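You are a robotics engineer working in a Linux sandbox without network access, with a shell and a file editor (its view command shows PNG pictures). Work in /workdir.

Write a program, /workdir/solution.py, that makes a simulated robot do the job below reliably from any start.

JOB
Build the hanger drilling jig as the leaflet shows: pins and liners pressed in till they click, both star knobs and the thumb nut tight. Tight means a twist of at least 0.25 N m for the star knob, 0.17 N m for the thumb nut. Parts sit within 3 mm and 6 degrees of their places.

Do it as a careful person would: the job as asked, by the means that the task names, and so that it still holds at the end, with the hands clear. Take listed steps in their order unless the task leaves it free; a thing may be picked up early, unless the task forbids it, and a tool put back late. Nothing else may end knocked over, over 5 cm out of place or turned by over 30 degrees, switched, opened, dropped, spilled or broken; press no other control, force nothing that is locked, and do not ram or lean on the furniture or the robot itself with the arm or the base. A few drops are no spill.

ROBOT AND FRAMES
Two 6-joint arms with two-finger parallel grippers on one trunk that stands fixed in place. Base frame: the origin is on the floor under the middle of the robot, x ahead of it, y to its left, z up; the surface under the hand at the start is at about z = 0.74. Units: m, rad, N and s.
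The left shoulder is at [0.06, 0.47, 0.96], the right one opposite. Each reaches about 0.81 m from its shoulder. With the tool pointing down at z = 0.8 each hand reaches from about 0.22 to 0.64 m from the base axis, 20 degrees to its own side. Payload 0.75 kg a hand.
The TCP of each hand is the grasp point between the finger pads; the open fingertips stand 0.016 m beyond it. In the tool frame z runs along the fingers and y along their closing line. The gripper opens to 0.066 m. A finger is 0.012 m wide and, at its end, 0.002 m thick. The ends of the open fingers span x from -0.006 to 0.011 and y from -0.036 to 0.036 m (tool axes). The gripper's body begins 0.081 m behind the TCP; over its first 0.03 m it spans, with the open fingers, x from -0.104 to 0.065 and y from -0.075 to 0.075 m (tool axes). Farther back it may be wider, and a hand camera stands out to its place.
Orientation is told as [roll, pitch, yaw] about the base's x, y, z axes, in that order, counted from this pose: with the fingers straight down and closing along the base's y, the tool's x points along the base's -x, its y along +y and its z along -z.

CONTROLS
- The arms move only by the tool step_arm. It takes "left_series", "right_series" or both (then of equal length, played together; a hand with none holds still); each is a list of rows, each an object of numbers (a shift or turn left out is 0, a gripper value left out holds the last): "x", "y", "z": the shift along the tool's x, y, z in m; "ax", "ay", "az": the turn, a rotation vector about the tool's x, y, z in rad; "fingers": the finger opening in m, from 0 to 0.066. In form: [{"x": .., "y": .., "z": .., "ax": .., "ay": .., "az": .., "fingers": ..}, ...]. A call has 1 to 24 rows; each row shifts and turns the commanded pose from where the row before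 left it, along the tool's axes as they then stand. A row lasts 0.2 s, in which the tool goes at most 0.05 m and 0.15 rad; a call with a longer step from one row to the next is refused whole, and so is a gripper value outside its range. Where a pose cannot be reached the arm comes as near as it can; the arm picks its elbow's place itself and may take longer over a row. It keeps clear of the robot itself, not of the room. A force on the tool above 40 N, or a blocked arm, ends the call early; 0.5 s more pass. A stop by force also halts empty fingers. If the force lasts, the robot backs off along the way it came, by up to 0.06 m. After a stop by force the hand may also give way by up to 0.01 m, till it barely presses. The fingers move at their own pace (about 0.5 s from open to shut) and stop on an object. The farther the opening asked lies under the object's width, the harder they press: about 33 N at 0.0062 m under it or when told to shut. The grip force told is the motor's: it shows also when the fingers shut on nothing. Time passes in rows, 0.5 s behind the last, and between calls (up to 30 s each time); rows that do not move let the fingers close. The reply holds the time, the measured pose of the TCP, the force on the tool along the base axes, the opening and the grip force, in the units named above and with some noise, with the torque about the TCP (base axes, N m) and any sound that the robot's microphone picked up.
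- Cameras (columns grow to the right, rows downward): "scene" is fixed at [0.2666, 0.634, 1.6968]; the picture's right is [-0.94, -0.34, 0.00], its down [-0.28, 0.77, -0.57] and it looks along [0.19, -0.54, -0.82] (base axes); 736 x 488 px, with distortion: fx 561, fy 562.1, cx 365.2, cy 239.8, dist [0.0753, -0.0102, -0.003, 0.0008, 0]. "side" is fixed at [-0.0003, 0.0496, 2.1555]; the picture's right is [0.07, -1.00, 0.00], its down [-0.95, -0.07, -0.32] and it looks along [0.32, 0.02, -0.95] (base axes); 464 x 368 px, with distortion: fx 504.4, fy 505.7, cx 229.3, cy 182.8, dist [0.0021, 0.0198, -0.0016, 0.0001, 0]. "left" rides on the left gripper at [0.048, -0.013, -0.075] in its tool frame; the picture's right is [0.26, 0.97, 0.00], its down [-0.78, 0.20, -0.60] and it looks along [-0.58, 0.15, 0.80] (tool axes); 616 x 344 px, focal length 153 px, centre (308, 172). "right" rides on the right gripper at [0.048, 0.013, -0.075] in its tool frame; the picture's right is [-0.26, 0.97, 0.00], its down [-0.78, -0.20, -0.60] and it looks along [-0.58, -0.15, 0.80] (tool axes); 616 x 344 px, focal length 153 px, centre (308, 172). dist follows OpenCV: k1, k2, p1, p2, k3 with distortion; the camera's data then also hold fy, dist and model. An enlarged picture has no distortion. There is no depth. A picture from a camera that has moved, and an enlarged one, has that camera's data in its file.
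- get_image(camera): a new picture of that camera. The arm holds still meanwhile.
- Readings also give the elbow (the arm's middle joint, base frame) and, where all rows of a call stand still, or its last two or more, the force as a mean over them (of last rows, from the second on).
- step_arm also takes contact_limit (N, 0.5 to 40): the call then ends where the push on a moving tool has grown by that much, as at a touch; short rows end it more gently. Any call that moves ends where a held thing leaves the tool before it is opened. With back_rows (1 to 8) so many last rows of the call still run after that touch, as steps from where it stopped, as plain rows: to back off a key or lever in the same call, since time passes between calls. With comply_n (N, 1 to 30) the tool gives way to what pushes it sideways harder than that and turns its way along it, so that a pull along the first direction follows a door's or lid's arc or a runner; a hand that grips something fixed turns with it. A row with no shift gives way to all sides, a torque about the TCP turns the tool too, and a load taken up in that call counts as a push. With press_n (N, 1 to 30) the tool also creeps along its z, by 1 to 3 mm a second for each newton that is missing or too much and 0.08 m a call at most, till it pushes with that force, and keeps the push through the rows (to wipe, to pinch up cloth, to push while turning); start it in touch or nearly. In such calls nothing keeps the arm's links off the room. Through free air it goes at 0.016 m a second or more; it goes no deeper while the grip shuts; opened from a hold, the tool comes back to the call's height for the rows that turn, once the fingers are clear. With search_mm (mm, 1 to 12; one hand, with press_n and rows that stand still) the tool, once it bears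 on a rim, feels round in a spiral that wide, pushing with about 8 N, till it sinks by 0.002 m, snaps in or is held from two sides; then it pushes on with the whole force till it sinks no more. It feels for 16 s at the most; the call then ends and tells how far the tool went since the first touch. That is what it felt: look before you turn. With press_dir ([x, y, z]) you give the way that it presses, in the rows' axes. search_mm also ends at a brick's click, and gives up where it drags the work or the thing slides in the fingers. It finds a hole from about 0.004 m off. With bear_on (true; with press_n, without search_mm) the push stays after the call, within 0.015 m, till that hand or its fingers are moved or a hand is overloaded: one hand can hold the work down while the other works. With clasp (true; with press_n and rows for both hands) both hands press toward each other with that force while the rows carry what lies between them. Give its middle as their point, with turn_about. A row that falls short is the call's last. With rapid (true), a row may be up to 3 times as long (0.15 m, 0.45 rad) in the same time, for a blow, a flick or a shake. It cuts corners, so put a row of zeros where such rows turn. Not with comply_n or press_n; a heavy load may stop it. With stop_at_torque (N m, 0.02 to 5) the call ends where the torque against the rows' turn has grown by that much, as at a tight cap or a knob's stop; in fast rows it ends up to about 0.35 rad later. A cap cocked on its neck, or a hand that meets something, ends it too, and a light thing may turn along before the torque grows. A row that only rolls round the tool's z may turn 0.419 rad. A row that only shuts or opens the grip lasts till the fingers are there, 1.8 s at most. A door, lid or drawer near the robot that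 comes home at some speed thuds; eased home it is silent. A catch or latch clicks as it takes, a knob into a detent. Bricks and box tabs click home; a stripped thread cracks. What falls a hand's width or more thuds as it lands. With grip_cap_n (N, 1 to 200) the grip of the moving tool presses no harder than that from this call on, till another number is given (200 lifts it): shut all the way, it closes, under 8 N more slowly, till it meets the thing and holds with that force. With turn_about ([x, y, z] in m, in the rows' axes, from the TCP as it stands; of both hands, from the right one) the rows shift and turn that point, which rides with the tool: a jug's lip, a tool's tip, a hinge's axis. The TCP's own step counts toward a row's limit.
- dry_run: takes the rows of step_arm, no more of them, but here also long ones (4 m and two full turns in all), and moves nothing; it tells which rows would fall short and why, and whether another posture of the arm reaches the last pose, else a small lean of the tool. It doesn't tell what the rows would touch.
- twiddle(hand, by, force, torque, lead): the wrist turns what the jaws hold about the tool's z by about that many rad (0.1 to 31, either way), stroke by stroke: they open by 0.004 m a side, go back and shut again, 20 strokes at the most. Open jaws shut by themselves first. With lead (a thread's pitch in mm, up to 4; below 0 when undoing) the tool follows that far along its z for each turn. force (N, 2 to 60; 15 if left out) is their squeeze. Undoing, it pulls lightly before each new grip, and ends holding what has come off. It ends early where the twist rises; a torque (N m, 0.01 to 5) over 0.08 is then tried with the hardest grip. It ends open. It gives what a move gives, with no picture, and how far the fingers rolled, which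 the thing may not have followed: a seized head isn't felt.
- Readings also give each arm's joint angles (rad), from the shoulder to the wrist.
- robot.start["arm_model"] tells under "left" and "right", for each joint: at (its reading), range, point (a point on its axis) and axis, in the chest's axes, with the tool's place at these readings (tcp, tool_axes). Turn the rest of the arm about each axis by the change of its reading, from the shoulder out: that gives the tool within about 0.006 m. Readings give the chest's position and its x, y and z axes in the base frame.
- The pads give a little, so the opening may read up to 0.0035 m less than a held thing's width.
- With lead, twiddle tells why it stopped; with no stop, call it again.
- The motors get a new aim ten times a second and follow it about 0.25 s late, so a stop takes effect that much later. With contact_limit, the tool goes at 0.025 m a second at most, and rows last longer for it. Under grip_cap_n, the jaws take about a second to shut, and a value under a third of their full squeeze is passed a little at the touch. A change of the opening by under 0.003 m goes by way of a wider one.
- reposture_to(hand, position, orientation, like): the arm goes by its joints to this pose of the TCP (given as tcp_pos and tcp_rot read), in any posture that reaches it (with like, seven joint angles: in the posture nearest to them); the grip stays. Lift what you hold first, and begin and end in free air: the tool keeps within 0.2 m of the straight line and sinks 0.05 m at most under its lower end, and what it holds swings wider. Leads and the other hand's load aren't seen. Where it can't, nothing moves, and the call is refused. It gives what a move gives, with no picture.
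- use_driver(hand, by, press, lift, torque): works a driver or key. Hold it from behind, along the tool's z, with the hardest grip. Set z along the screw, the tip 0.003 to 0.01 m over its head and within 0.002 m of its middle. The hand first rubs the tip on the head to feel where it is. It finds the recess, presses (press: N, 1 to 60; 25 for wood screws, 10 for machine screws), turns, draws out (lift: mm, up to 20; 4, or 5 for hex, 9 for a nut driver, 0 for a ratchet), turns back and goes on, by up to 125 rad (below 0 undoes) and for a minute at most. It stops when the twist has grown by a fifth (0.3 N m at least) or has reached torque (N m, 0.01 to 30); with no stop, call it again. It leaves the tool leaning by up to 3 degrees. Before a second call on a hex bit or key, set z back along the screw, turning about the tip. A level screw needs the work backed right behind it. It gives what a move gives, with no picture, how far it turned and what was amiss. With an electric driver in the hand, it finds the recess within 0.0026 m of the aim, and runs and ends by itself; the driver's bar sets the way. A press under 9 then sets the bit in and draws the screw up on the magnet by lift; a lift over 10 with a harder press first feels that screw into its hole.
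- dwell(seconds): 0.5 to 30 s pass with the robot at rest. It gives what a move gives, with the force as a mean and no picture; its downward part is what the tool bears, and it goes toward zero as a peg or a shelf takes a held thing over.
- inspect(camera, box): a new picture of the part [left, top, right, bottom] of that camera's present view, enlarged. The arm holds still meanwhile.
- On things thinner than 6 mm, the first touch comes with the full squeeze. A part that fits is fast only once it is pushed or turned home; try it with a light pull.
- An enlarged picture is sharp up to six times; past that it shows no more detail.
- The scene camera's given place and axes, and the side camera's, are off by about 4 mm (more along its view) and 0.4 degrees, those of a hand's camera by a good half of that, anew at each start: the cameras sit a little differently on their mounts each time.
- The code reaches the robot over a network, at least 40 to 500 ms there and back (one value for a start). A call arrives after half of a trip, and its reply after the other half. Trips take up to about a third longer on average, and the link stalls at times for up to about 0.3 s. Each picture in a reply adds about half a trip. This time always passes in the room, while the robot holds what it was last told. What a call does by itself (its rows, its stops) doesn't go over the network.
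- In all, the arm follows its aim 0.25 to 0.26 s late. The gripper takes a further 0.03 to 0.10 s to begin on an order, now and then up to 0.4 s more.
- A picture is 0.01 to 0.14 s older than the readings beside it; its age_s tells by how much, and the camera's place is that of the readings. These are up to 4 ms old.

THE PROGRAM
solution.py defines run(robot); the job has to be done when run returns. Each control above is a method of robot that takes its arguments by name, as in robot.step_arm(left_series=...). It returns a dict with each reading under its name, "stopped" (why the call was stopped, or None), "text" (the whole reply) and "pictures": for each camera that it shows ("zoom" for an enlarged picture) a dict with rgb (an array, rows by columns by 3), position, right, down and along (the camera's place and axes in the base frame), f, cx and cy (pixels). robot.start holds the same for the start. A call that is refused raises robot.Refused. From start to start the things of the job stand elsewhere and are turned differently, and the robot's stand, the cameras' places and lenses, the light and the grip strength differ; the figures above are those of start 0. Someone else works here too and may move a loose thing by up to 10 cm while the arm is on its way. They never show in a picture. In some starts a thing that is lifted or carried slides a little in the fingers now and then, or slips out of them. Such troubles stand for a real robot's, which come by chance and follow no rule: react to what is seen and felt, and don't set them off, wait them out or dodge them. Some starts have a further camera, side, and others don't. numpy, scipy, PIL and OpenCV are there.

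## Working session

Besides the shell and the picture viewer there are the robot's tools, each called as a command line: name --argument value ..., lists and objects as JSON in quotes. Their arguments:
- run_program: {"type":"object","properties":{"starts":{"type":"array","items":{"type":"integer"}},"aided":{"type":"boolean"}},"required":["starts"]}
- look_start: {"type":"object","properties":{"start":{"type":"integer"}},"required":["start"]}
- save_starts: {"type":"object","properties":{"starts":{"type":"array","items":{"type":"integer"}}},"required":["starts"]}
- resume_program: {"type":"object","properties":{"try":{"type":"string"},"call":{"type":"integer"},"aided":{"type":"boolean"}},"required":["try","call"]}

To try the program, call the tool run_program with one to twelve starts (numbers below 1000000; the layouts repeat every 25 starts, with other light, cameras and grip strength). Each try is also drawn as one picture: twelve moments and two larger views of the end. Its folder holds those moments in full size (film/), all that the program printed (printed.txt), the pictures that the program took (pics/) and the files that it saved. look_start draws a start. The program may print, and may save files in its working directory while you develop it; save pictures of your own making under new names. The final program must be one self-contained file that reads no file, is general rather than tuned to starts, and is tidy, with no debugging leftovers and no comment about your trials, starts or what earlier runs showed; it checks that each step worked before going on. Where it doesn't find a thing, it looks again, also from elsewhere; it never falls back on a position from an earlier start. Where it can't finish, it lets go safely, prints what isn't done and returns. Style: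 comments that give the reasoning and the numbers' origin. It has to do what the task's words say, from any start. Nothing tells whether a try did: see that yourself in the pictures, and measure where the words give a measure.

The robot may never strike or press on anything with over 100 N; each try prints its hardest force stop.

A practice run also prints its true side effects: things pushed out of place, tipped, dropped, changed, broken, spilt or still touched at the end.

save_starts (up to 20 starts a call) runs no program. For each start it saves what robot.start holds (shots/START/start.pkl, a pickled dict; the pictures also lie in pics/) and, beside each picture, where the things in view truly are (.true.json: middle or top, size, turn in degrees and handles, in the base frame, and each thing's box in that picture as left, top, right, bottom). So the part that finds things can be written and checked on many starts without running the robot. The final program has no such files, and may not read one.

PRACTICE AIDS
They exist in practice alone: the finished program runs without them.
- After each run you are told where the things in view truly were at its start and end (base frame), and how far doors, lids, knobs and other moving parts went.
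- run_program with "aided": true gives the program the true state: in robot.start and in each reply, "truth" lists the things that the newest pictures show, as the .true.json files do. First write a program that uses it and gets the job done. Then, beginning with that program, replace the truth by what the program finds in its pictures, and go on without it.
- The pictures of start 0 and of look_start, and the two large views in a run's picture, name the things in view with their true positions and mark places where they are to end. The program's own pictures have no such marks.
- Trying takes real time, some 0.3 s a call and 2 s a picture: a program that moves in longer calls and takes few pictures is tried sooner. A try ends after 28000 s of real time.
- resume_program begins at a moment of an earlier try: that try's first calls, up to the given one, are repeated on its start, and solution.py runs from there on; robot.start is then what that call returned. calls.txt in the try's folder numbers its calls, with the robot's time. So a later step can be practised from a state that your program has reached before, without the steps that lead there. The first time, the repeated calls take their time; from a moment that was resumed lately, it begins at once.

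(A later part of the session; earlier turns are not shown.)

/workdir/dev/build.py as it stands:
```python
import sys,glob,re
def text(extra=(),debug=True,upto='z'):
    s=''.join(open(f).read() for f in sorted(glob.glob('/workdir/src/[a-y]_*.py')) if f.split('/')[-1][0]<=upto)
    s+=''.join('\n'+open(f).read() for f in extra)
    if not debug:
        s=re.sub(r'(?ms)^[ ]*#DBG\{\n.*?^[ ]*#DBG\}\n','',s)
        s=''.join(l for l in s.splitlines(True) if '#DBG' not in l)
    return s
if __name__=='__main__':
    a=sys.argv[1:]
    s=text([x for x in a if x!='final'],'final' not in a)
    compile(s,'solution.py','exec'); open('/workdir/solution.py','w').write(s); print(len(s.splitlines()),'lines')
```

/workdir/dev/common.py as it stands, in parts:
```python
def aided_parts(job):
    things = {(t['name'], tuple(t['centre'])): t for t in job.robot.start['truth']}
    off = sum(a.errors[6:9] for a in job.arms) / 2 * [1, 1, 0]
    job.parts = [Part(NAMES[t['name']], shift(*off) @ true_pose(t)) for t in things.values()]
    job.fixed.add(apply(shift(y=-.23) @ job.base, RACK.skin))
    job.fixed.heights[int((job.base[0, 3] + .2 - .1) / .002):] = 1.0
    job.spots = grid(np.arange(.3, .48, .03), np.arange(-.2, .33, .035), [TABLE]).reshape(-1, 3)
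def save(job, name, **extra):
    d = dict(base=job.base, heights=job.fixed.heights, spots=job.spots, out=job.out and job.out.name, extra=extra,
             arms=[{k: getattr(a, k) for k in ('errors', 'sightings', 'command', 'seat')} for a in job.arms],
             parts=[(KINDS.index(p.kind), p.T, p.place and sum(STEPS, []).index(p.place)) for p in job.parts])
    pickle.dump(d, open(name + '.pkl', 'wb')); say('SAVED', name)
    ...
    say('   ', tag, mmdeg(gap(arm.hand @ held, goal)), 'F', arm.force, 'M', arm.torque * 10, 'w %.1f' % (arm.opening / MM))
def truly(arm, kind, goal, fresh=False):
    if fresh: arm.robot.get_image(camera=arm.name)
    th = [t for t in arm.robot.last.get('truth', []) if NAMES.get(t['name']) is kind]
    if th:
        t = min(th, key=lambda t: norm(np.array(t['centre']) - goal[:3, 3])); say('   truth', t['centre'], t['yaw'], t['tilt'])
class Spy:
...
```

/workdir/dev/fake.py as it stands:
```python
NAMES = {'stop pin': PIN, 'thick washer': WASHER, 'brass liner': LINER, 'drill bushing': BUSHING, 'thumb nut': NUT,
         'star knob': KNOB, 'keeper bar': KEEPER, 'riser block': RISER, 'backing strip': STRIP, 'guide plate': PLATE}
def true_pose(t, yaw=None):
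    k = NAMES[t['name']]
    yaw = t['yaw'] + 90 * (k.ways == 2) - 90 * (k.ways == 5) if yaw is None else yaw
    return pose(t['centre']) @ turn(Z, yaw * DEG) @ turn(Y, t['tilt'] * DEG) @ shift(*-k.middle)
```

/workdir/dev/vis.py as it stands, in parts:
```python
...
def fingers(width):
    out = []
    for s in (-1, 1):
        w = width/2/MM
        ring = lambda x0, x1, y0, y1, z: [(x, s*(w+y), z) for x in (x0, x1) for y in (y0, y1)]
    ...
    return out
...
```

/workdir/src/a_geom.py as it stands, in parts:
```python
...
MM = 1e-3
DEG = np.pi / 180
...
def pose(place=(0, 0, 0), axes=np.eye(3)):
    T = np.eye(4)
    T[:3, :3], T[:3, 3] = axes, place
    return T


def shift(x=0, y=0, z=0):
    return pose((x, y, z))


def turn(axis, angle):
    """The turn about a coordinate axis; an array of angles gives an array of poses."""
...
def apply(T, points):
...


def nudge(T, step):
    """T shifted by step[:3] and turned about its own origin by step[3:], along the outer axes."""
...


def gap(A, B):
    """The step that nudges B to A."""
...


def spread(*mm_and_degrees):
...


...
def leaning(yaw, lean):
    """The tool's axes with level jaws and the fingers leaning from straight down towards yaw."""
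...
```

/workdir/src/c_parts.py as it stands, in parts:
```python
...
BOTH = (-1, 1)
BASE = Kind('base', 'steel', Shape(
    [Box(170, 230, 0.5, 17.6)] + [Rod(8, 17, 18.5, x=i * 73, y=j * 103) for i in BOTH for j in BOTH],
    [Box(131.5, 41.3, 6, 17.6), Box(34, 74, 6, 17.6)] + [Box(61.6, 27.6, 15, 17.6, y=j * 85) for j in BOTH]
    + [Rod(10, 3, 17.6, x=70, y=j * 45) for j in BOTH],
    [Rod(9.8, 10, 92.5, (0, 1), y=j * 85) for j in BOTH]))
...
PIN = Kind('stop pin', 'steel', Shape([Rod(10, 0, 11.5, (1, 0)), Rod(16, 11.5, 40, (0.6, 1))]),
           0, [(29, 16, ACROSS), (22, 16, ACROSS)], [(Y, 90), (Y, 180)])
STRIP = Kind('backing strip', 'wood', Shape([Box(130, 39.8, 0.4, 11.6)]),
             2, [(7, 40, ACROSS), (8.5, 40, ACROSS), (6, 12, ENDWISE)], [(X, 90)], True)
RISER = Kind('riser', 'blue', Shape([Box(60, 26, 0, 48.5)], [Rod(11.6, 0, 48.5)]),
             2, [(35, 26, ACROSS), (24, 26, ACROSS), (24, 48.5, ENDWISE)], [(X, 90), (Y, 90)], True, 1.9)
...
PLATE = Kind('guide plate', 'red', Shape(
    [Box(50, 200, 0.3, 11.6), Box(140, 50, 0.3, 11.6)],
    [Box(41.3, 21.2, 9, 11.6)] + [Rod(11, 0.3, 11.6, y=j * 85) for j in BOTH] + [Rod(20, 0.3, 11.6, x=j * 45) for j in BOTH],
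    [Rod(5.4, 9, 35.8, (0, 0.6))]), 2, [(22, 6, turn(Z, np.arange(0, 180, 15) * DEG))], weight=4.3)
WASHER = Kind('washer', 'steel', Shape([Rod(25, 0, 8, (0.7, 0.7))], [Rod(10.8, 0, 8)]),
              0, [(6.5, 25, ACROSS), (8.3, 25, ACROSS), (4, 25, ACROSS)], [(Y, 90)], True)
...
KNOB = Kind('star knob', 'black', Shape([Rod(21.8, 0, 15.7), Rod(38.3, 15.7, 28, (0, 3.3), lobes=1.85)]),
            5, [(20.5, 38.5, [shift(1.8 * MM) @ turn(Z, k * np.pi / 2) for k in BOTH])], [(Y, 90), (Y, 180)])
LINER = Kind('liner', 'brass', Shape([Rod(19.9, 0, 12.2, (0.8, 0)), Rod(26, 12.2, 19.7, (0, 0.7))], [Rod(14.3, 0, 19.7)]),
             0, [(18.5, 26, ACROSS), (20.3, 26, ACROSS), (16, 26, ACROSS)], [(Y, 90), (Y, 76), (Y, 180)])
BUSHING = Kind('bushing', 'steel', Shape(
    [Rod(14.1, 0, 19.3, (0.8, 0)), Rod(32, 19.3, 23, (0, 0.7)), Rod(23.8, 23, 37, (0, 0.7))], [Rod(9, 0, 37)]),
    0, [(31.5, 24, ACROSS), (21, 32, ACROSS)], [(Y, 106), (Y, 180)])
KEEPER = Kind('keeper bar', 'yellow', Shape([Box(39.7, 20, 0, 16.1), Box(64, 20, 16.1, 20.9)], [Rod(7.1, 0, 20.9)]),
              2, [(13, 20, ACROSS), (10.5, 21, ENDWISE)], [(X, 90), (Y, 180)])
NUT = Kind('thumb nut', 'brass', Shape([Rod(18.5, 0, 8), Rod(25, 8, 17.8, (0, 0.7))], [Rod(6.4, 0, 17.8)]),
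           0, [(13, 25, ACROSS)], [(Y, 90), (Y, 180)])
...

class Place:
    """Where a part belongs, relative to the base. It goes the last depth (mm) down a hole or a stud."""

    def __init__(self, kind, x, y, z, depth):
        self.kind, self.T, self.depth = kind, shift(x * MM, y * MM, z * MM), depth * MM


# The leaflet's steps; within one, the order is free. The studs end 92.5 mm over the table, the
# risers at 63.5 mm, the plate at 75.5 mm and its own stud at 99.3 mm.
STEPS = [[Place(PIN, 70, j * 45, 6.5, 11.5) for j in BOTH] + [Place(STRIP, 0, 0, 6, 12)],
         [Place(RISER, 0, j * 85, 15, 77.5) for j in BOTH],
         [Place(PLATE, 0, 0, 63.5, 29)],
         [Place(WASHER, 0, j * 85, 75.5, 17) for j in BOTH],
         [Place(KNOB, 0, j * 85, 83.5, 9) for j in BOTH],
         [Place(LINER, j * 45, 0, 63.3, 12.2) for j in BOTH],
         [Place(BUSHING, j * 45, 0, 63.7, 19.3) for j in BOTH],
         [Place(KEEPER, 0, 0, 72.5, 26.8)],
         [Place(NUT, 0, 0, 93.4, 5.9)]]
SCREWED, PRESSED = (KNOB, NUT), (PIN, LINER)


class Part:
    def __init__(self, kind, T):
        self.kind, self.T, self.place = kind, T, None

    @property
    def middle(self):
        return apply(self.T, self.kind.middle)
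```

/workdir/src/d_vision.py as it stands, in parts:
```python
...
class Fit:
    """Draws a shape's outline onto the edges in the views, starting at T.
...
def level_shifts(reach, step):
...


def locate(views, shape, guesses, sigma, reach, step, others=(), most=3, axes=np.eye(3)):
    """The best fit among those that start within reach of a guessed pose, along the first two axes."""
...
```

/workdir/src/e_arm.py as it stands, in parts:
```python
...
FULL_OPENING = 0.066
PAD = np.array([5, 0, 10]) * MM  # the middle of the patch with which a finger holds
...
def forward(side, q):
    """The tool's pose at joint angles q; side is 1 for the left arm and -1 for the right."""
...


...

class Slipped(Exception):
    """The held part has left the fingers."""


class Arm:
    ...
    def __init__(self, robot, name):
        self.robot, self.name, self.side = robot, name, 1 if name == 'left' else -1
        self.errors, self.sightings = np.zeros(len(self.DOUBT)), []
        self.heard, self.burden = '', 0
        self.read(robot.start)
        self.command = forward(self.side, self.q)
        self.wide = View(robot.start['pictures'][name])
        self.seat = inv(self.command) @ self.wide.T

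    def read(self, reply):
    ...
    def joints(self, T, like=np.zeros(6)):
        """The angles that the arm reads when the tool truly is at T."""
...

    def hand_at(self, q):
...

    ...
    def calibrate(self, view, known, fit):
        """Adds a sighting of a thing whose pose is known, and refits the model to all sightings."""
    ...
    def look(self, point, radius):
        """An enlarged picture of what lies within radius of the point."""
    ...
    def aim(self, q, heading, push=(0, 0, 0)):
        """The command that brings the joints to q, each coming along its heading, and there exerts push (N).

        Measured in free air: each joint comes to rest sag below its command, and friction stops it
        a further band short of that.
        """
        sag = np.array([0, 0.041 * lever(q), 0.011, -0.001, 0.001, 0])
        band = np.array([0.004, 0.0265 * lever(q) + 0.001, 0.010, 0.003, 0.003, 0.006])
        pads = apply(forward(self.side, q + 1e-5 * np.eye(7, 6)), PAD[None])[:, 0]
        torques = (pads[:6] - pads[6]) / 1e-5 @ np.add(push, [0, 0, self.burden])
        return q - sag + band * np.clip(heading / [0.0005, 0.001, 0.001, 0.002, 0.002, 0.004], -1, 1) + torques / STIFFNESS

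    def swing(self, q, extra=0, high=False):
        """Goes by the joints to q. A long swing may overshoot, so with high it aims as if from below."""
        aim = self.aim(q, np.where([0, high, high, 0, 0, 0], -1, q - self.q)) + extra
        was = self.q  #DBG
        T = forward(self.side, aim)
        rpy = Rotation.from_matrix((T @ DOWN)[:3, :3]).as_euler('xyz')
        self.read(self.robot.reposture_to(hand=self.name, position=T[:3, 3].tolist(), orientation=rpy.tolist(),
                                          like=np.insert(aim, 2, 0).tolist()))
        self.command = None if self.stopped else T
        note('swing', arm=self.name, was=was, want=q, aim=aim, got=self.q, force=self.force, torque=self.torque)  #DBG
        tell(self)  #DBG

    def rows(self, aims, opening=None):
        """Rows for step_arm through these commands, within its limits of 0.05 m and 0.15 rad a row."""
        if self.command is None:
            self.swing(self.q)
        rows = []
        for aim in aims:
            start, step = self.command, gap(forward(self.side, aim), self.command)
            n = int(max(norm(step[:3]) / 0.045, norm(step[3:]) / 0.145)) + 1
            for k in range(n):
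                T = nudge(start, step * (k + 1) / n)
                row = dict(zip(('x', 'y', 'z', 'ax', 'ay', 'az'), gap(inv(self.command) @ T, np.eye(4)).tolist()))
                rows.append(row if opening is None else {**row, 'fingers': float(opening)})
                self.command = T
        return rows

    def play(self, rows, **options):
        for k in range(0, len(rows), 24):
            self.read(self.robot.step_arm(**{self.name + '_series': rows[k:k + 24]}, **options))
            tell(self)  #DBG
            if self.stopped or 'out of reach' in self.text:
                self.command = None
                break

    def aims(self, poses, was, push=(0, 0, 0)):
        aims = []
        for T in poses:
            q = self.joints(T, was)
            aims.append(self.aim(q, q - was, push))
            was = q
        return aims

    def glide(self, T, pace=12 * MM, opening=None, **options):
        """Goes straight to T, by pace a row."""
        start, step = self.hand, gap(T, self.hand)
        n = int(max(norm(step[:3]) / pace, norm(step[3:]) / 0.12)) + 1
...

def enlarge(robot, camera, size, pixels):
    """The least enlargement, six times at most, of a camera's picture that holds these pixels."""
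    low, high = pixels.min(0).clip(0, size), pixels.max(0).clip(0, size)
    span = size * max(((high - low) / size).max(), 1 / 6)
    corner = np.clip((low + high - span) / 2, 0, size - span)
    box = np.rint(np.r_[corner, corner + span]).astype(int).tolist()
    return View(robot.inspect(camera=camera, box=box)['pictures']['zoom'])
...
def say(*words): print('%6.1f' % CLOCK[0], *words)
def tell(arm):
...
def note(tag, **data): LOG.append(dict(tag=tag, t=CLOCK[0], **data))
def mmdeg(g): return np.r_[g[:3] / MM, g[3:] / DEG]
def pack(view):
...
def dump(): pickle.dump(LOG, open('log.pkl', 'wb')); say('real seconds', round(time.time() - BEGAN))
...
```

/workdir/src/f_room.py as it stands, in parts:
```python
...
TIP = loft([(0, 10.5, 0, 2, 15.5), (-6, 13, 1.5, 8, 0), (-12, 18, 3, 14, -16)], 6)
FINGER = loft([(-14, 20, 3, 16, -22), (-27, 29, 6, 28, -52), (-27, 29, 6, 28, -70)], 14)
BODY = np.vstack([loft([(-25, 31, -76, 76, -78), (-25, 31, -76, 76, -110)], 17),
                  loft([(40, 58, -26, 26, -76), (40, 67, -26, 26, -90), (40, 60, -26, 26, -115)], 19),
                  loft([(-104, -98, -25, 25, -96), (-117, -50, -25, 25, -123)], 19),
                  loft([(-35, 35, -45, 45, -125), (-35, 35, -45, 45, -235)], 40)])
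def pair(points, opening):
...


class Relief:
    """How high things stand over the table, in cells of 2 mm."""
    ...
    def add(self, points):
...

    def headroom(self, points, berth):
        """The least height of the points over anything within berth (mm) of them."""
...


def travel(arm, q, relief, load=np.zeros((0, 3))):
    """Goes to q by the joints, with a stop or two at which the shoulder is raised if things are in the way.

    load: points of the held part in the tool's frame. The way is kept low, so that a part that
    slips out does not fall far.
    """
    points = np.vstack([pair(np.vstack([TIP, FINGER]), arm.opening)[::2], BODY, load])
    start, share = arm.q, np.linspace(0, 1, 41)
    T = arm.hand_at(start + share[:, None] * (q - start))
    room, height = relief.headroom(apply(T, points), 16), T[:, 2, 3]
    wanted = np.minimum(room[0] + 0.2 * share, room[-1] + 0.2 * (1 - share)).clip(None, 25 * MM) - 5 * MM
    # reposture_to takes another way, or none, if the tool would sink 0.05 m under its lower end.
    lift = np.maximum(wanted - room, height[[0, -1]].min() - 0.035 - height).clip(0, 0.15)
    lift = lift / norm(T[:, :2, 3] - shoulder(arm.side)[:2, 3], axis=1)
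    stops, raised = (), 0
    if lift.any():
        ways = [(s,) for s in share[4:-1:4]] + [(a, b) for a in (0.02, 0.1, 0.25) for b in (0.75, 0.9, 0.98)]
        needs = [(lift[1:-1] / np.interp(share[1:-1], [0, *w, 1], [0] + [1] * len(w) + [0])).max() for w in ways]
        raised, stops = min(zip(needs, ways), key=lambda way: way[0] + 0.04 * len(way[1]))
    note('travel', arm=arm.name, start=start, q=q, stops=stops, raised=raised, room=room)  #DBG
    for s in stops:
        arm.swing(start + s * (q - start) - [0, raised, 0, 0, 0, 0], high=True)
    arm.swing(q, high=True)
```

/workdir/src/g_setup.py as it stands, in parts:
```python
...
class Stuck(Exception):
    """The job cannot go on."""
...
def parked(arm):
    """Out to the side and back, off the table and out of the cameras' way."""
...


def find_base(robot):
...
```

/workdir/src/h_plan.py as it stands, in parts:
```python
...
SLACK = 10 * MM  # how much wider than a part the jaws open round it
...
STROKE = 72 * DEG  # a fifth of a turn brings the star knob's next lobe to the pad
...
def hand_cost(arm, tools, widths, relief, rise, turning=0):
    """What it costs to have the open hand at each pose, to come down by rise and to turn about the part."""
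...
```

resume_program --try "018_start2" --call 230 --aided true

```text
start 2: the program ran to its end; ended at 344 s after 54 calls; force stops 0; side effects: dj knob1 is still touched; picture: runs/019_start2/film.png
truly, at the start (base frame, m): backing strip middle [0.324, 0.209, 0.746], turned 70.0 degrees; guide plate middle [0.532, 0.259, 0.758], turned -15.0 degrees; riser block middle [0.297, 0.369, 0.764], turned -29.0 degrees; thick washer middle [0.324, -0.042, 0.744], turned 168.0 degrees; drill bushing middle [0.336, 0.109, 0.758], turned 138.0 degrees; riser block middle [0.32, 0.285, 0.764], turned -82.0 degrees; thick washer middle [0.317, -0.207, 0.744], turned -135.0 degrees; drill bushing middle [0.331, -0.272, 0.758], turned 37.0 degrees; keeper bar middle [0.398, -0.076, 0.751], turned -11.0 degrees; stop pin middle [0.382, 0.136, 0.76], turned 83.0 degrees; star knob middle [0.514, -0.273, 0.754], turned -38.0 degrees; brass liner middle [0.4, -0.178, 0.75], turned -135.0 degrees; stop pin middle [0.483, -0.071, 0.76], turned 0.0 degrees; star knob middle [0.317, 0.017, 0.754], turned 98.0 degrees; brass liner middle [0.371, 0.005, 0.75], turned -107.0 degrees; thumb nut middle [0.324, -0.131, 0.749], turned 83.0 degrees
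truly, at the end (base frame, m): backing strip middle [0.524, 0.069, 0.758], turned -90.0 degrees; guide plate middle [0.52, 0.071, 0.831], turned -90.0 degrees; riser block middle [0.52, 0.156, 0.779], turned -90.0 degrees; thick washer middle [0.52, -0.006, 0.837], turned 113.0 degrees; drill bushing middle [0.336, 0.109, 0.758], turned 138.0 degrees; riser block middle [0.557, -0.008, 0.788], turned 75.0 degrees; thick washer middle [0.52, 0.155, 0.823], turned 11.0 degrees; drill bushing middle [0.331, -0.272, 0.758], turned 37.0 degrees; keeper bar middle [0.398, -0.076, 0.751], turned -11.0 degrees; stop pin middle [0.59, 0.115, 0.766], turned 145.0 degrees; star knob middle [0.514, -0.273, 0.754], turned -38.0 degrees; brass liner middle [0.4, -0.178, 0.75], turned -135.0 degrees; stop pin middle [0.574, 0.034, 0.766], turned 61.0 degrees; star knob middle [0.521, 0.155, 0.845], turned 89.0 degrees; brass liner middle [0.371, 0.005, 0.75], turned -107.0 degrees; thumb nut middle [0.324, -0.131, 0.749], turned 83.0 degrees
 284.9 pick star knob left lean 0 q [ 1.1  0.8  1.2 -0.   1.1 -0.4] seen [-3.2 -0.4  0.2  0.3  0.2 -0.5] 0.66
 288.9   gripped 37.7 32.7 off [ 0.5  0.3 -1.8  0.1 -0.1 -0. ]
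 290.3   place cost 0.0
 292.4   held [-0.6  0.5 -2.2  0.1 -0.1 -2.3] 0.65 152 opening 37.7
 295.2   lined up [ 0.8 -0.7 12.8 -0.2 -0.3 -0. ]
 295.2    truth [0.521, 0.156, 0.85] 162.0 0
 296.9     enter [ 0.8 -0.6  9.9 -0.2 -0.5 -0. ] F [ 4.7 -5.3 13.6] M [3.5 3.4 0.3] w 37.7
 296.9    truth [0.52, 0.156, 0.847] 162.0 0
 296.9 SAVED k
 299.7     turned [ -0.5  -1.4   9.8  -0.2  -0.3 -71.6] F [12.6 -9.8 -0.5] M [-2.1  2.   1.5] w 37.6
 299.7    truth [0.521, 0.155, 0.846] 90.0 0
 300.6    truth [0.521, 0.155, 0.846] 90.0 0
 304.9     back [-1.6  0.1  8.5 -0.1  0.   0.1] F [-0.6 -1.2 -1.1] M [ 0.5 -3.  -0.7] w 37.8
 307.9     turned [ -0.5   0.5   8.1  -0.    0.2 -72. ] F [ 6.7 -5.3  0.2] M [ 1.1 -0.6  1.4] w 37.8
 307.9    truth [0.52, 0.154, 0.846] 18.0 0
 309.1    truth [0.52, 0.154, 0.846] 18.0 0
 312.9     back [-0.9 -0.   6.3  0.1  0.1  0.1] F [-4.8  1.8 -3.1] M [-0.7 -4.  -0.2] w 37.7
 315.7     turned [ -0.6  -0.2   6.1  -0.1   0.1 -72. ] F [ 5.2 -4.3  0.1] M [ 1.3 -0.7  1. ] w 37.7
 315.7    truth [0.519, 0.154, 0.846] -55.0 0
 316.6    truth [0.519, 0.154, 0.846] -55.0 0
 320.3     back [-0.7 -0.1  4.1  0.  -0.   0.1] F [ 16.1 -13.1  -0.2] M [ 2.   1.6 -0.9] w 37.7
 322.9     turned [ -0.6  -0.1   3.6  -0.2   0.  -71.8] F [ 1.  -1.1  0. ] M [ 0.7 -3.2  0.9] w 37.7
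 322.9    truth [0.519, 0.156, 0.845] -127.0 0
 323.9    truth [0.519, 0.156, 0.845] -127.0 0
 328.1     back [-0.4 -0.1  2.2  0.1  0.1  0.2] F [-0.8 -0.1 -2.2] M [ 0.3 -4.1 -1.1] w 37.6
 330.8     turned [ -0.7  -0.7   2.    0.1   0.2 -72.1] F [ 1.1 -1.   0.1] M [ 1.2 -3.4  1.4] w 37.6
 330.8    truth [0.52, 0.156, 0.845] 161.0 0
 332.0    truth [0.52, 0.156, 0.845] 161.0 0
 336.2     back [ 0.1 -0.5  0.6  0.2  0.1  0.3] F [10.  -6.6  0.4] M [ 0.3 -1.3 -1.1] w 37.6
 338.8     turned [ -0.6  -1.    0.3  -0.    0.1 -71.8] F [ 4.7 -2.7 -0.2] M [-1.3 -2.3  1. ] w 37.6
 338.8    truth [0.521, 0.155, 0.845] 89.0 0
 339.9    truth [0.521, 0.155, 0.845] 89.0 0
 343.7     back [-0.1 -0.2 -0.7  0.2  0.   0. ] F [ 16.5 -11.   -0.2] M [-0.2  1.6 -1. ] w 37.6
 343.7 SAVED k2
 343.7 real seconds 415
```

```bash
cd /workdir && python3 - <<'E'
s=open('src/c_parts.py').read()
a=s.index("class Place:")
s=s[:a]+'''class Place:
    """Where a part belongs on its holder. It goes the last depth (mm) down a hole or a stud."""

    def __init__(self, kind, holder, x, y, z, depth):
        self.kind, self.holder, self.T, self.depth = kind, holder, shift(x * MM, y * MM, z * MM), depth * MM


# The leaflet's steps in their order. The base's studs end 92.5 mm over the table, the risers at
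# 63.5 mm and the plate at 75.1 mm; the plate's own stud ends 35.8 mm over its underside.
STEPS = [[Place(PIN, BASE, 70, j * 45, 6.2, 11.5) for j in BOTH],
         [Place(STRIP, BASE, 0, 0, 6, 11.5)],
         [Place(RISER, BASE, 0, j * 85, 15, 77.5) for j in BOTH],
         [Place(PLATE, BASE, 0, 0, 63.5, 29)],
         [Place(WASHER, BASE, 0, j * 85, 75.3, 17.2) for j in BOTH],
         [Place(KNOB, BASE, 0, j * 85, 83.3, 9.2) for j in BOTH],
         [Place(LINER, PLATE, j * 45, 0, -0.4, 12.2) for j in BOTH],
         [Place(BUSHING, PLATE, j * 45, 0, 0, 19.3) for j in BOTH],
         [Place(KEEPER, PLATE, 0, 0, 9, 26.8)],
         [Place(NUT, PLATE, 0, 0, 29.9, 5.9)]]
PRESSED, POCKETED = (PIN, LINER), (STRIP, RISER, KEEPER)
# The threads are M10 and M6: the pitch, and the twist (N m) that the job calls tight.
SCREWED = {KNOB: (1.5 * MM, 0.25), NUT: (1 * MM, 0.17)}


class Part:
    def __init__(self, kind, T):
        self.kind, self.T, self.place, self.mishaps = kind, T, None, 0

    @property
    def middle(self):
        return apply(self.T, self.kind.middle)

    @property
    def skin(self):
        return apply(self.T, self.kind.skin)
'''
open('src/c_parts.py','w').write(s)

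s=open('src/e_arm.py').read()
s=s.replace('''class Slipped(Exception):
    """The held part has left the fingers."""
''','''class Mishap(Exception):
    """A step has not gone as planned, and is to be tried anew."""
''')
s=s.replace('''        self.heard, self.burden = '', 0
''','''        self.heard, self.part, self.held = '', None, None  # held: the part's pose in the tool's frame
''')
s=s.replace("np.add(push, [0, 0, self.burden])","np.add(push, [0, 0, self.part.kind.weight if self.part else 0])")
a=s.index("        self.read(self.robot.reposture_to"); b=s.index("def enlarge")
s=s[:a]+'''        try:
            self.read(self.robot.reposture_to(hand=self.name, position=T[:3, 3].tolist(), orientation=rpy.tolist(),
                                              like=np.insert(aim, 2, 0).tolist()))
        except self.robot.Refused as refusal:
            raise Mishap(f'the {self.name} arm refused a move ({refusal})') from refusal
        self.command = None if self.stopped else T
        note('swing', arm=self.name, was=was, want=q, aim=aim, got=self.q, force=self.force, torque=self.torque)  #DBG
        tell(self)  #DBG
        self.check_hold()

    def check_hold(self):
        if self.part and self.opening < 2.5 * MM:
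            part, self.part = self.part, None
            part.T, part.lost = self.hand @ self.held, True
            raise Mishap(f'the {part.kind.name} slipped out')

    def rows(self, aims, opening=None, rapid=False):
        """Rows for step_arm through these commands, within its limits of 0.05 m and 0.15 rad a row."""
        if self.command is None:
            self.swing(self.q)
        rows = []
        for aim in aims:
            start, step = self.command, gap(forward(self.side, aim), self.command)
            n = int(max(norm(step[:3]) / 0.045, norm(step[3:]) / 0.145) / (3 if rapid else 1)) + 1
            for k in range(n):
                T = nudge(start, step * (k + 1) / n)
                row = dict(zip(('x', 'y', 'z', 'ax', 'ay', 'az'), gap(inv(self.command) @ T, np.eye(4)).tolist()))
                rows.append(row if opening is None else {**row, 'fingers': float(opening)})
                self.command = T
        return rows

    def play(self, rows, **options):
        for k in range(0, len(rows), 24):
            self.read(self.robot.step_arm(**{self.name + '_series': rows[k:k + 24]}, **options))
            tell(self)  #DBG
            if self.stopped or 'out of reach' in self.text:
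                self.command = None
                break
        self.check_hold()

    def aims(self, poses, was, push=(0, 0, 0)):
        aims = []
        for T in poses:
            q = self.joints(T, was)
            aims.append(self.aim(q, q - was, push))
            was = q
        return aims

    def line(self, T, pace):
        """The commands for going straight to T, by pace a row."""
        start, step = self.hand, gap(T, self.hand)
        n = int(max(norm(step[:3]) / pace, norm(step[3:]) / 0.12)) + 1
        return self.aims([nudge(start, step * (k + 1) / n) for k in range(n)], self.q)

    def glide(self, T, pace=12 * MM, opening=None, **options):
        self.play(self.rows(self.line(T, pace), opening), **options)

    def settle(self, T, within=MM, tries=3):
        """Corrects the pose till the tool is that near to T sideways; height matters less.

        Every move ends with a scatter of about 0.7 mm, so much less than a millimetre is not to be had.
        """
        q, extra, before = self.joints(T, self.q), 0, 0
        for _ in range(tries):
            off = gap(T, self.hand)
            if norm(off[:2]) < within and abs(off[2]) < 1.5 * within and norm(off[3:]) < 20 * within:
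                break
            # A joint that stays short on the same side needs more than the usual push.
            short = q - self.q
            extra, before = np.where(short * before > 0, extra + short / 2, 0), short
            self.swing(q, extra)
        note('settle', tries=_, off=gap(T, self.hand))  #DBG

    def grip(self, opening, **options):
        self.play([{'fingers': float(opening)}], **options)

    def off(self, goal):
        """How far the held part is from the goal."""
        return gap(self.hand @ self.held, goal)

    def tool(self, goal, height=0):
        """The tool's pose that has the held part that high over the goal."""
        return shift(z=height) @ goal @ inv(self.held)


'''+s[b:]
s+='''#DBG{
def show(arm, goal, tag=''):
    say('   ', tag, mmdeg(arm.off(goal)), 'F', arm.force, 'M', arm.torque * 10, 'w %.1f' % (arm.opening / MM))
#DBG}
'''
open('src/e_arm.py','w').write(s)

s=open('src/c_parts.py').read()
s=s.replace("self.kind, self.T, self.place, self.mishaps = kind, T, None, 0","self.kind, self.T, self.place, self.lost, self.mishaps = kind, T, None, False, 0")
open('src/c_parts.py','w').write(s)

s=open('src/f_room.py').read()
a=s.index("def travel(")
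s=s[:a]+'''def bulk(arm, opening=None):
    """Points on the hand and on what it holds, in the tool's frame."""
    points = [pair(np.vstack([TIP, FINGER]), opening or arm.opening)[::2], BODY]
    if arm.part:
        points.append(apply(arm.held, arm.part.kind.skin[::len(arm.part.kind.skin) // 300 + 1]))
    return np.vstack(points)


def clear_over(T, points, relief, least):
    """T, raised by least or more, till the points are over all things near them."""
    return shift(z=np.clip(8 * MM - relief.headroom(apply(T, points), 16), least, 95 * MM)) @ T


def travel(arm, q, relief):
    """Goes to q by the joints, with a stop or two at which the shoulder is raised if things are in the way.

    The way is kept low, so that a part that slips out does not fall far.
    """
    start, share = arm.q, np.linspace(0, 1, 41)
    T = arm.hand_at(start + share[:, None] * (q - start))
    room, height = relief.headroom(apply(T, bulk(arm)), 16), T[:, 2, 3]
'''+s[s.index("    wanted = np.minimum"):]
s=s.replace('''    for s in stops:
        arm.swing(start + s * (q - start) - [0, raised, 0, 0, 0, 0], high=True)
    arm.swing(q, high=True)
''','''    for stop in [start + s * (q - start) - [0, raised, 0, 0, 0, 0] for s in stops] + [q]:
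        arm.swing(stop, high=True)
        if arm.stopped:
            raise Mishap(f'the {arm.name} arm was stopped on its way')
''')
open('src/f_room.py','w').write(s)
E
cat > src/i_fit.py <<'E'


# ---------------------------------------------------------------- putting the held part in

def enter(arm, goal, depth):
    """Pecks at the hole or the stud till the part goes on; tells whether it did.

    The arm is too soft to slide a part along a rim, so it lifts between tries. Each miss makes it
    less likely that the hole is where the part then stood.
    """
    offsets = level_shifts(2.5 * MM, 0.25 * MM)
    belief = np.exp(-(offsets ** 2).sum(1) / (2 * MM ** 2))
    for _ in range(4):
        guess = shift(*offsets[belief.argmax()]) @ goal
        arm.glide(arm.tool(guess, depth + 3 * MM), 6 * MM)
        arm.settle(arm.tool(guess, depth + 3 * MM), 1.2 * MM, 2)
        arm.glide(arm.tool(guess, depth - 5.5 * MM), 2 * MM)
        show(arm, goal, 'peck %s' % (offsets[belief.argmax()][:2] / MM))  #DBG
        off = arm.off(goal)
        if off[2] < depth - 3.2 * MM:
            return True
        belief *= 1 - 0.8 * np.exp(-((offsets - off[:3])[:, :2] ** 2).sum(1) / (2 * (0.8 * MM) ** 2))
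    return False


def jiggle(arm, goal, strength):
    """Bears down lightly while pushing and twisting the part to and fro: once in its pocket, it stays."""
    aims = []
    for a in np.linspace(0, 2 * np.pi, 17)[1:]:
        q = arm.joints(arm.tool(nudge(goal, spread(0, 0, 0, 0, 0, 1.5 * strength * np.sin(3 * a)))), arm.q)
        aims.append(arm.aim(q, 0 * q, (3 * strength * np.sin(2 * a), 1.5 * strength * np.sin(a), -4)))
    arm.play(arm.rows(aims))
    show(arm, goal, 'jiggled')  #DBG


def press(arm, goal):
    """Pushes harder and harder till the click. Pins and liners need about 12 N; the robot stops at 40 N."""
    q = arm.joints(arm.tool(goal), arm.q)
    heading = q - arm.joints(arm.tool(goal, 10 * MM), q)
    for force in (10, 16, 22):
        if not clicked(arm):
            arm.play(arm.rows([arm.aim(q, heading, (0, 0, -force))] * 2))
            show(arm, goal, 'F%d' % force)  #DBG
    return clicked(arm)


def clicked(arm):
    return 'snap' in arm.heard or 'click' in arm.heard


def drive_home(arm, goal, strength):
    """Brings a part that has entered down to its seat; tells whether it feels seated."""
    kind = arm.part.kind
    arm.glide(arm.tool(goal, -1.5 * MM), 5 * MM, contact_limit=12)
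    show(arm, goal, 'down')  #DBG
    if kind in PRESSED:
        return arm.off(goal)[2] < 7 * MM and press(arm, goal)
    # The pockets of the risers and the keeper are 2.6 mm deep: too little to tell by the readings.
    if kind in (RISER, KEEPER) and arm.off(goal)[2] < 6 * MM or kind is STRIP and arm.off(goal)[2] > MM:
        jiggle(arm, goal, strength)
    if arm.off(goal)[2] > 2 * MM:
        jiggle(arm, goal, 1.4 * strength)
    return arm.off(goal)[2] < 3.5 * MM


def about(T, point, angle):
    """T turned about the upright through the point; an array of angles gives an array of poses."""
    return pose(point) @ turn(Z, angle) @ pose(-point) @ T


def turning_room(arm, tool, point, width, relief):
    """How far the open hand can turn back and forth about the upright through the point."""
    angles = np.arange(-8, 9) * STROKE / 4
    fine = hand_cost(arm, about(tool, point, angles), np.full(17, width), relief, 0) < 14
    return [STROKE / 4 * np.argmin(np.r_[side, False]) for side in (fine[9:], fine[7::-1])]


def start_thread(arm, goal, depth, pitch, room):
    """Sets the part on its stud and turns it; a light pull tells whether the thread has taken it."""
    arm.glide(arm.tool(goal, depth + 3 * MM), 6 * MM)
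    arm.settle(arm.tool(goal, depth + 3 * MM), 0.8 * MM, 4)
    arm.glide(arm.tool(goal, depth - 2 * MM), 2 * MM)
    show(arm, goal, 'set')  #DBG
    angles = -np.linspace(0, room, int(room / 0.12) + 2)[1:]
    arm.play(arm.rows(arm.aims(about(arm.tool(goal, depth), goal[:3, 3], angles), arm.q, (0, 0, -2))))
    show(arm, goal, 'turned')  #DBG
    low = arm.hand
    arm.glide(shift(z=6 * MM) @ low, 2 * MM)
    show(arm, goal, 'pulled')  #DBG
    return arm.hand[2, 3] - low[2, 3] < 2.5 * MM


def run_down(arm, goal, depth, pitch, tight, back, forth, width):
    """Screws the part down stroke by stroke; tells whether it ended tight.

    The base is too far off for the fingers to stand upright over the studs, so the whole hand
    swings round the stud, leaning. The grip is the clutch: it is kept so light that it slips at
    about twice the twist asked for, well before the thread is harmed.
    """
    point, turned = goal[:3, 3], forth
    tool = arm.tool(goal)
    tool = shift(*(point - apply(tool, PAD))[:2]) @ tool
    arm.part, span = None, min(back + forth, 2.5 * STROKE) // (STROKE / 2 - 1e-6) * STROKE / 2
    angles = -forth + np.linspace(0, span, int(span / 0.33) + 2)
    stalls = 0
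    for _ in range(int(2 * depth / pitch * 2 * np.pi / span)):
        poses = about(shift(z=max(depth - pitch * turned / (2 * np.pi), 0)) @ tool, point, angles)
        cap = [12, 12, 16, 20, 26, 200][stalls]  #DBG
        rows = [{'fingers': min(width + 2 * SLACK, FULL_OPENING)}] + arm.rows(arm.aims(poses[1:], arm.q), rapid=True) + [{'fingers': 0.0}]
        rows += arm.rows(arm.aims(poses[-2::-1], arm.joints(poses[-1], arm.q)), rapid=True)
        arm.play(rows, rapid=True, grip_cap_n=cap)
        turned += span
        say('    stroke', round(turned / 2 / np.pi, 2), mmdeg(gap(arm.hand, poses[0])), 'F', arm.force, 'M', arm.torque * 10, 'w %.1f' % (arm.opening / MM), cap, arm.reply[arm.name + '_grip_force'])  #DBG
        if _ % 4 == 0 or stalls: truly(arm, KNOB if width > .03 else NUT, goal, 1)  #DBG
        stalls = stalls + 1 if arm.torque[2] > 0.3 or stalls > 1 else 0
        if stalls == (6 if goal[1, 3] > 0.1 or width < .03 else 2):
            return True
    return False
E
cat > src/k_job.py <<'E'


# ---------------------------------------------------------------- the job

class Job:
    def __init__(self, robot):
        self.robot = robot
        self.arms = [Arm(robot, name) for name in ('left', 'right')]
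        self.parts, self.fixed, self.out = [], Relief(), None
        self.dice = np.random.default_rng(0)

    def set_up(self):
        for arm in self.arms:
            arm.swing(parked(arm))
        self.base = Part(BASE, find_base(self.robot))
        self.fixed.add(self.base.skin)
        for arm in self.arms:
            self.use(arm)
            calibrate(arm, self.base.T, self.fixed)

    # -- what stands where

    def relief(self, *but):
        relief = Relief(self.fixed.heights)
        for part in self.parts:
            if part not in but and not part.lost:
                relief.add(part.skin)
        return relief

    def around(self, point, *but):
        """The shapes that may block the sight of something at the point."""
        return [(p.kind.shape, p.T) for p in [self.base, *self.parts]
                if p not in but and not p.lost and norm(p.middle - point) < p.kind.radius + 0.12]

    def loose(self, kind=None):
        return [p for p in self.parts if not p.place and kind in (None, p.kind)]

    def holder(self, place):
        return next(p for p in [self.base, *self.parts] if p.kind is place.holder)

    def goal(self, place):
        return self.holder(place).T @ place.T

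    def sight_goal(self, view, place, part, T):
        """Where the place is by this picture, which shows the part at T."""
        holder = self.holder(place)
        others = self.around(T[:3, 3], holder, part) + [(part.kind.shape, T)]
        fit = Fit([view], holder.kind.shape, holder.T, spread(0.7, 0.7, 0.7, 0.15, 0.15, 0.25), others, (8, 4))
        say('  holder', mmdeg(gap(fit.T @ place.T, holder.T @ place.T)), '%.2f' % fit.score, fit.count)  #DBG
        note('holder', kind=holder.kind.name, view=pack(view), T=fit.T)  #DBG
        return (fit.T if fit.score > 0.5 else holder.T) @ place.T

    # -- carrying

    def use(self, arm):
        """Only one arm is over the table at a time."""
        if self.out not in (None, arm):
            travel(self.out, parked(self.out), self.relief())
        self.out = arm

    def pick(self, part, move):
        arm, kind = move.arm, part.kind
        self.use(arm)
        opening = min(move.width + SLACK, FULL_OPENING)
        travel(arm, arm.joints(clear_over(move.tool, bulk(arm), self.relief(), 35 * MM)), self.relief())
        view = arm.look(part.middle, kind.radius + 15 * MM)
        fit = locate([view], kind.shape, [part.T], spread(5, 5, 1, 0.5, 0.5, 5), 12 * MM, 2 * MM, self.around(part.middle, part))
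        say('pick', kind.name, arm.name, 'lean', round(np.arcsin(-move.tool[2, 0]) / DEG), 'q', arm.q, 'seen', mmdeg(gap(fit.T, part.T)), '%.2f' % fit.score)  #DBG
        note('pick', kind=kind.name, view=pack(view), T=fit.T, was=part.T)  #DBG
        tool, part.T = fit.T @ inv(part.T) @ move.tool, fit.T
        arm.glide(shift(z=1.5 * MM) @ tool, opening=opening)
        arm.settle(tool, 1.5 * MM)
        arm.grip(0, grip_cap_n=200)
        say('  gripped', round(arm.opening / MM, 1), arm.reply[arm.name + '_grip_force'], 'off', mmdeg(gap(arm.hand, tool)))  #DBG
        # The pads give up to 3.5 mm.
        if not -4.5 * MM < arm.opening - move.width < 3 * MM:
            part.lost = True
            raise Mishap(f'the fingers missed the {kind.name}')
        # The fingers centre the part between them; along them it stays where it was.
        x, _, z = (inv(arm.hand) @ tool)[:3, 3]
        arm.part, arm.held = part, shift(x, 0, z) @ inv(tool) @ part.T
        arm.glide(clear_over(arm.hand, bulk(arm), self.relief(part), 30 * MM), 15 * MM)
        return arm

    def look_at_held(self, arm):
        """Finds out how the part sits in the fingers by now."""
        kind = arm.part.kind
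        view = arm.look(apply(arm.hand @ arm.held, kind.middle), max(kind.radius, 40 * MM))
        hand = arm.hand_at(view.q)
        fit = locate([view], kind.shape, [hand @ arm.held], spread(2, 2, 1, 1.5, 2, 5), 5 * MM, MM, axes=hand[:3, [0, 2, 1]])
        say('  held', mmdeg(gap(inv(hand) @ fit.T, arm.held)), '%.2f' % fit.score, fit.count, 'opening', round(arm.opening / MM, 1))  #DBG
        note('held', kind=kind.name, view=pack(view), T=fit.T, was=hand @ arm.held)  #DBG
        arm.held = inv(hand) @ fit.T
        return view

    def bring(self, arm, target, height, turning=0):
        """Carries the part over the target, turned the way that suits the arm best, and looks at it there."""
        kind, relief = arm.part.kind, self.relief(arm.part)
        twins = kind.twins if kind.ways else np.vstack([turn(Z, a * DEG) @ kind.twins for a in (0, 5, 10)])
        cost = hand_cost(arm, target @ twins @ inv(arm.held), np.full(len(twins), arm.opening), relief, height, turning)
        say('  place cost %.1f' % cost.min())  #DBG
        twin = twins[cost.argmin()]
        travel(arm, arm.joints(arm.tool(target @ twin, height)), relief)
        return twin, self.look_at_held(arm)

    def let_go(self, arm, part):
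        """Takes the push off, opens the fingers and rises clear."""
        arm.part, opening = None, min(arm.opening + 1.5 * MM + SLACK, FULL_OPENING)
        above = clear_over(arm.hand, bulk(arm, opening), self.relief(), 35 * MM)
        arm.play(arm.rows([arm.aim(arm.q, 0 * arm.q)] * 2) + [{'fingers': float(opening)}] + arm.rows(arm.line(above, 15 * MM)))

    def lay_down(self, arm, target):
        part = arm.part
        target = target @ self.bring(arm, target, 10 * MM)[0]
        arm.glide(arm.tool(target, -MM), 5 * MM)
        show(arm, target, 'laid')  #DBG
        part.T = shift(*arm.off(target)[:2]) @ target
        self.let_go(arm, part)

    # -- installing

    def install(self, arm, place):
        part, kind = arm.part, place.kind
        twin, view = self.bring(arm, self.goal(place), place.depth + 8 * MM, STROKE * (kind in SCREWED))
        for attempt in range(3):
            goal = self.sight_goal(view, place, part, arm.hand_at(view.q) @ arm.held) @ twin
            arm.heard = ''
            if kind in SCREWED:
                pitch, tight = SCREWED[kind]
                back, forth = turning_room(arm, arm.tool(goal), goal[:3, 3], kind.grips[0][1] * MM + SLACK, self.relief(part))
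                say('  room', round(back / DEG), round(forth / DEG))  #DBG
                done = start_thread(arm, goal, place.depth, pitch, forth) and run_down(arm, goal, place.depth, pitch, tight, back, forth, kind.grips[0][1] * MM)
            else:
                done = enter(arm, goal, place.depth) and drive_home(arm, goal, 1 + attempt / 4)
            if done:
                break
            arm.glide(shift(z=goal[2, 3] + place.depth + 8 * MM - (arm.hand @ arm.held)[2, 3]) @ arm.hand, 8 * MM)
            view = self.look_at_held(arm)
        else:
            raise Stuck(f'the {kind.name} would not go in')
        part.T = self.goal(place)
        self.let_go(arm, part)
        self.check(arm, part, place, goal)

    def check(self, arm, part, place, goal):
        kind = part.kind
        view = arm.look(part.middle, max(kind.radius + 10 * MM, 50 * MM))
        T = self.sight_goal(view, place, part, part.T)
        fit = locate([view], kind.shape, [T @ turn(Z, a * DEG) for a in (range(0, 72, 12) if kind is KNOB else [0])],
                     spread(0.5, 0.5, 3, 0.7, 0.7, 5 if kind is KNOB else 1), 0, MM, self.around(part.middle, part), most=6)
        say('  CHECK', mmdeg(gap(fit.T, T)), '%.2f' % fit.score, fit.count)  #DBG
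        note('check', kind=kind.name, view=pack(view), T=fit.T, was=T)  #DBG
        truly(arm, kind, goal)  #DBG
        part.place = place
        if kind is PLATE:
            part.T = fit.T

    # -- the order of work

    def plan(self, part, place):
        handicap = [2 * (arm is not self.out) for arm in self.arms]
        return plan(self.arms, part, self.goal(place), place.depth, self.relief(part), self.spots, handicap)

    def match(self, places):
        """The part and the place to deal with next: of two, the left one goes to the left."""
        parts = sorted(self.loose(places[0].kind), key=lambda p: p.middle[1])
        return parts[-1], places[-1]

    def work_on(self, places):
        part, place = self.match(places)
        move = self.plan(part, place)
        say('move', part.kind.name, move.arm.name, 'cost %.1f' % move.cost, move.last, move.target[:3, 3] * 1e3)  #DBG
        arm = self.pick(part, move)
        if move.last:
            self.install(arm, place)
        else:
            self.lay_down(arm, move.target)

    def build(self):
        for step in STEPS:
            while places := [place for place in step if all(p.place is not place for p in self.parts)]:
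                self.work_on(places)
E
python3 - <<'E'
s=open('/workdir/dev/common.py').read()
s=s.replace("shift(y=-.23) @ job.base,","shift(y=-.23) @ job.base.T,").replace("job.base[0, 3]","job.base.T[0, 3]")
s=s.replace("np.arange(.3, .48, .03), np.arange(-.2, .33, .035)","np.arange(.31, .45, .045), np.arange(-.15, .16, .05)")
a=s.index("def save("); b=s.index("def truly")
s=s[:a]+s[b:]
open('/workdir/dev/common.py','w').write(s)
E
cat > dev/x6.py <<'E'
def run(robot):
    job = Job(Spy(robot))
    try:
        job.set_up(); aided_parts(job); job.build()
    finally:
        dump()
E
python3 dev/build.py dev/fake.py dev/common.py dev/x6.py
```

```text
1365 lines
```

run_program --starts '[2]' --aided true

```text
start 2: the program crashed; ended at 104 s after 82 calls; force stops 0; side effects: none; picture: runs/020_start2/film.png
truly, at the start (base frame, m): backing strip middle [0.324, 0.209, 0.746], turned 70.0 degrees; guide plate middle [0.532, 0.259, 0.758], turned -15.0 degrees; riser block middle [0.297, 0.369, 0.764], turned -29.0 degrees; thick washer middle [0.324, -0.042, 0.744], turned 168.0 degrees; drill bushing middle [0.336, 0.109, 0.758], turned 138.0 degrees; riser block middle [0.32, 0.285, 0.764], turned -82.0 degrees; thick washer middle [0.317, -0.207, 0.744], turned -135.0 degrees; drill bushing middle [0.331, -0.272, 0.758], turned 37.0 degrees; keeper bar middle [0.398, -0.076, 0.751], turned -11.0 degrees; stop pin middle [0.382, 0.136, 0.76], turned 83.0 degrees; star knob middle [0.514, -0.273, 0.754], turned -38.0 degrees; brass liner middle [0.4, -0.178, 0.75], turned -135.0 degrees; stop pin middle [0.483, -0.071, 0.76], turned 0.0 degrees; star knob middle [0.317, 0.017, 0.754], turned 98.0 degrees; brass liner middle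 [0.371, 0.005, 0.75], turned -107.0 degrees; thumb nut middle [0.324, -0.131, 0.749], turned 83.0 degrees
truly, at the end (base frame, m): backing strip middle [0.324, 0.209, 0.746], turned 70.0 degrees; guide plate middle [0.532, 0.259, 0.758], turned -15.0 degrees; riser block middle [0.297, 0.369, 0.764], turned -29.0 degrees; thick washer middle [0.324, -0.042, 0.744], turned 168.0 degrees; drill bushing middle [0.336, 0.109, 0.758], turned 138.0 degrees; riser block middle [0.32, 0.285, 0.764], turned -82.0 degrees; thick washer middle [0.317, -0.207, 0.744], turned -135.0 degrees; drill bushing middle [0.331, -0.272, 0.758], turned 37.0 degrees; keeper bar middle [0.398, -0.076, 0.751], turned -11.0 degrees; stop pin middle [0.591, 0.114, 0.772], turned 133.0 degrees; star knob middle [0.514, -0.273, 0.754], turned -38.0 degrees; brass liner middle [0.4, -0.178, 0.75], turned -135.0 degrees; stop pin middle [0.483, -0.071, 0.76], turned 0.0 degrees; star knob middle [0.317, 0.017, 0.754], turned 98.0 degrees; brass liner middle [0.371, 0.005, 0.75], turned -107.0 degrees; thumb nut middle [0.324, -0.131, 0.749], turned 83.0 degrees
1.5 -0.8  4.3 -0.1 -0.3  0.1] F [-1.9  1.4  8.5] M [1.3 2.9 0.2] w 14.6
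  89.3     F10 [ 1.6 -1.1  2.7 -0.5 -0.1  0.2] F [10.8 -8.5 14. ] M [1.1 0.6 0.4] w 14.6
  90.2     F16 [-0.7  0.1  1.2 -0.4  0.5  0.4] F [ 0.7  0.6 18. ] M [-2.1 -2.8 -0.1] w 14.6
  91.2     F22 [-2.9  1.7 -3.5 -0.3  1.1  0.6] F [10.1 -6.  20. ] M [-1.8 -1.9 -0.5] w 14.6
  92.6   held [-4.6 -0.5 -0.2  0.2 -2.7 -0.1] 0.39 108 opening 14.6
  92.6   holder [-0.1  0.8  0.9  0.  -0.   0.1] 0.79 70
  96.8     peck [-0. -0.] [-2.7  1.7  4.5  0.4  0.5 -0.2] F [ 7.1 -3.5 -3.6] M [ 1.8  1.8 -0.4] w 14.6
  98.6    >> stopped in row 2 (left hand): the force on the tool changed by as much as was asked; the commanded pose now lies on the row's line, as far along as the tool got []
  98.6     down [ 0.4 -0.8  4.1 -0.1 -0.1  0. ] F [ 15.3 -10.1   1.1] M [0.4 1.5 0.1] w 14.6
 100.6     F10 [-0.  -0.9  1.6 -0.3  0.1  0.3] F [-6.7  5.2 14. ] M [-1.9 -1.8 -0.3] w 14.6
 101.6     F16 [-1.2 -0.2  0.1 -0.3  0.6  0.5] F [-4.3  4.5 18.6] M [-2.8 -2.5  0.3] w 14.6
 102.6     F22 [-2.5  0.8 -4.1 -0.3  1.2  0.7] F [ 9.6 -6.6 22.2] M [-0.3 -0.3  0.5] w 14.6
 104.5    >> stopped in row 4 (left hand): the held thing left the tool; the commanded pose is now the measured one []
 104.5 real seconds 131
Traceback (most recent call last):
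  File "solution.py", line 1363, in run
    job.set_up(); aided_parts(job); job.build()
                                    ~~~~~~~~~^^
  File "solution.py", line 1330, in build
    self.work_on(places)
    ~~~~~~~~~~~~^^^^^^^^
  File "solution.py", line 1323, in work_on
    self.install(arm, place)
    ~~~~~~~~~~~~^^^^^^^^^^^^
  File "solution.py", line 1285, in install
    arm.glide(shift(z=goal[2, 3] + place.depth + 8 * MM - (arm.hand @ arm.held)[2, 3]) @ arm.hand, 8 * MM)
    ~~~~~~~~~^^^^^^^^^^^^^^^^^^^^^^^^^^^^^^^^^^^^^^^^^^^^^^^^^^^^^^^^^^^^^^^^^^^^^^^^^^^^^^^^^^^^^^^^^^^^^
  File "solution.py", line 697, in glide
    self.play(self.rows(self.line(T, pace), opening), **options)
    ~~~~~~~~~^^^^^^^^^^^^^^^^^^^^^^^^^^^^^^^^^^^^^^^^^^^^^^^^^^^
  File "solution.py", line 680, in play
    self.check_hold()
    ~~~~~~~~~~~~~~~^^
  File "solution.py", line 656, in check_hold
    raise Mishap(f'the {part.kind.name} slipped out')
<run_path>.Mishap: the stop pin slipped out
```

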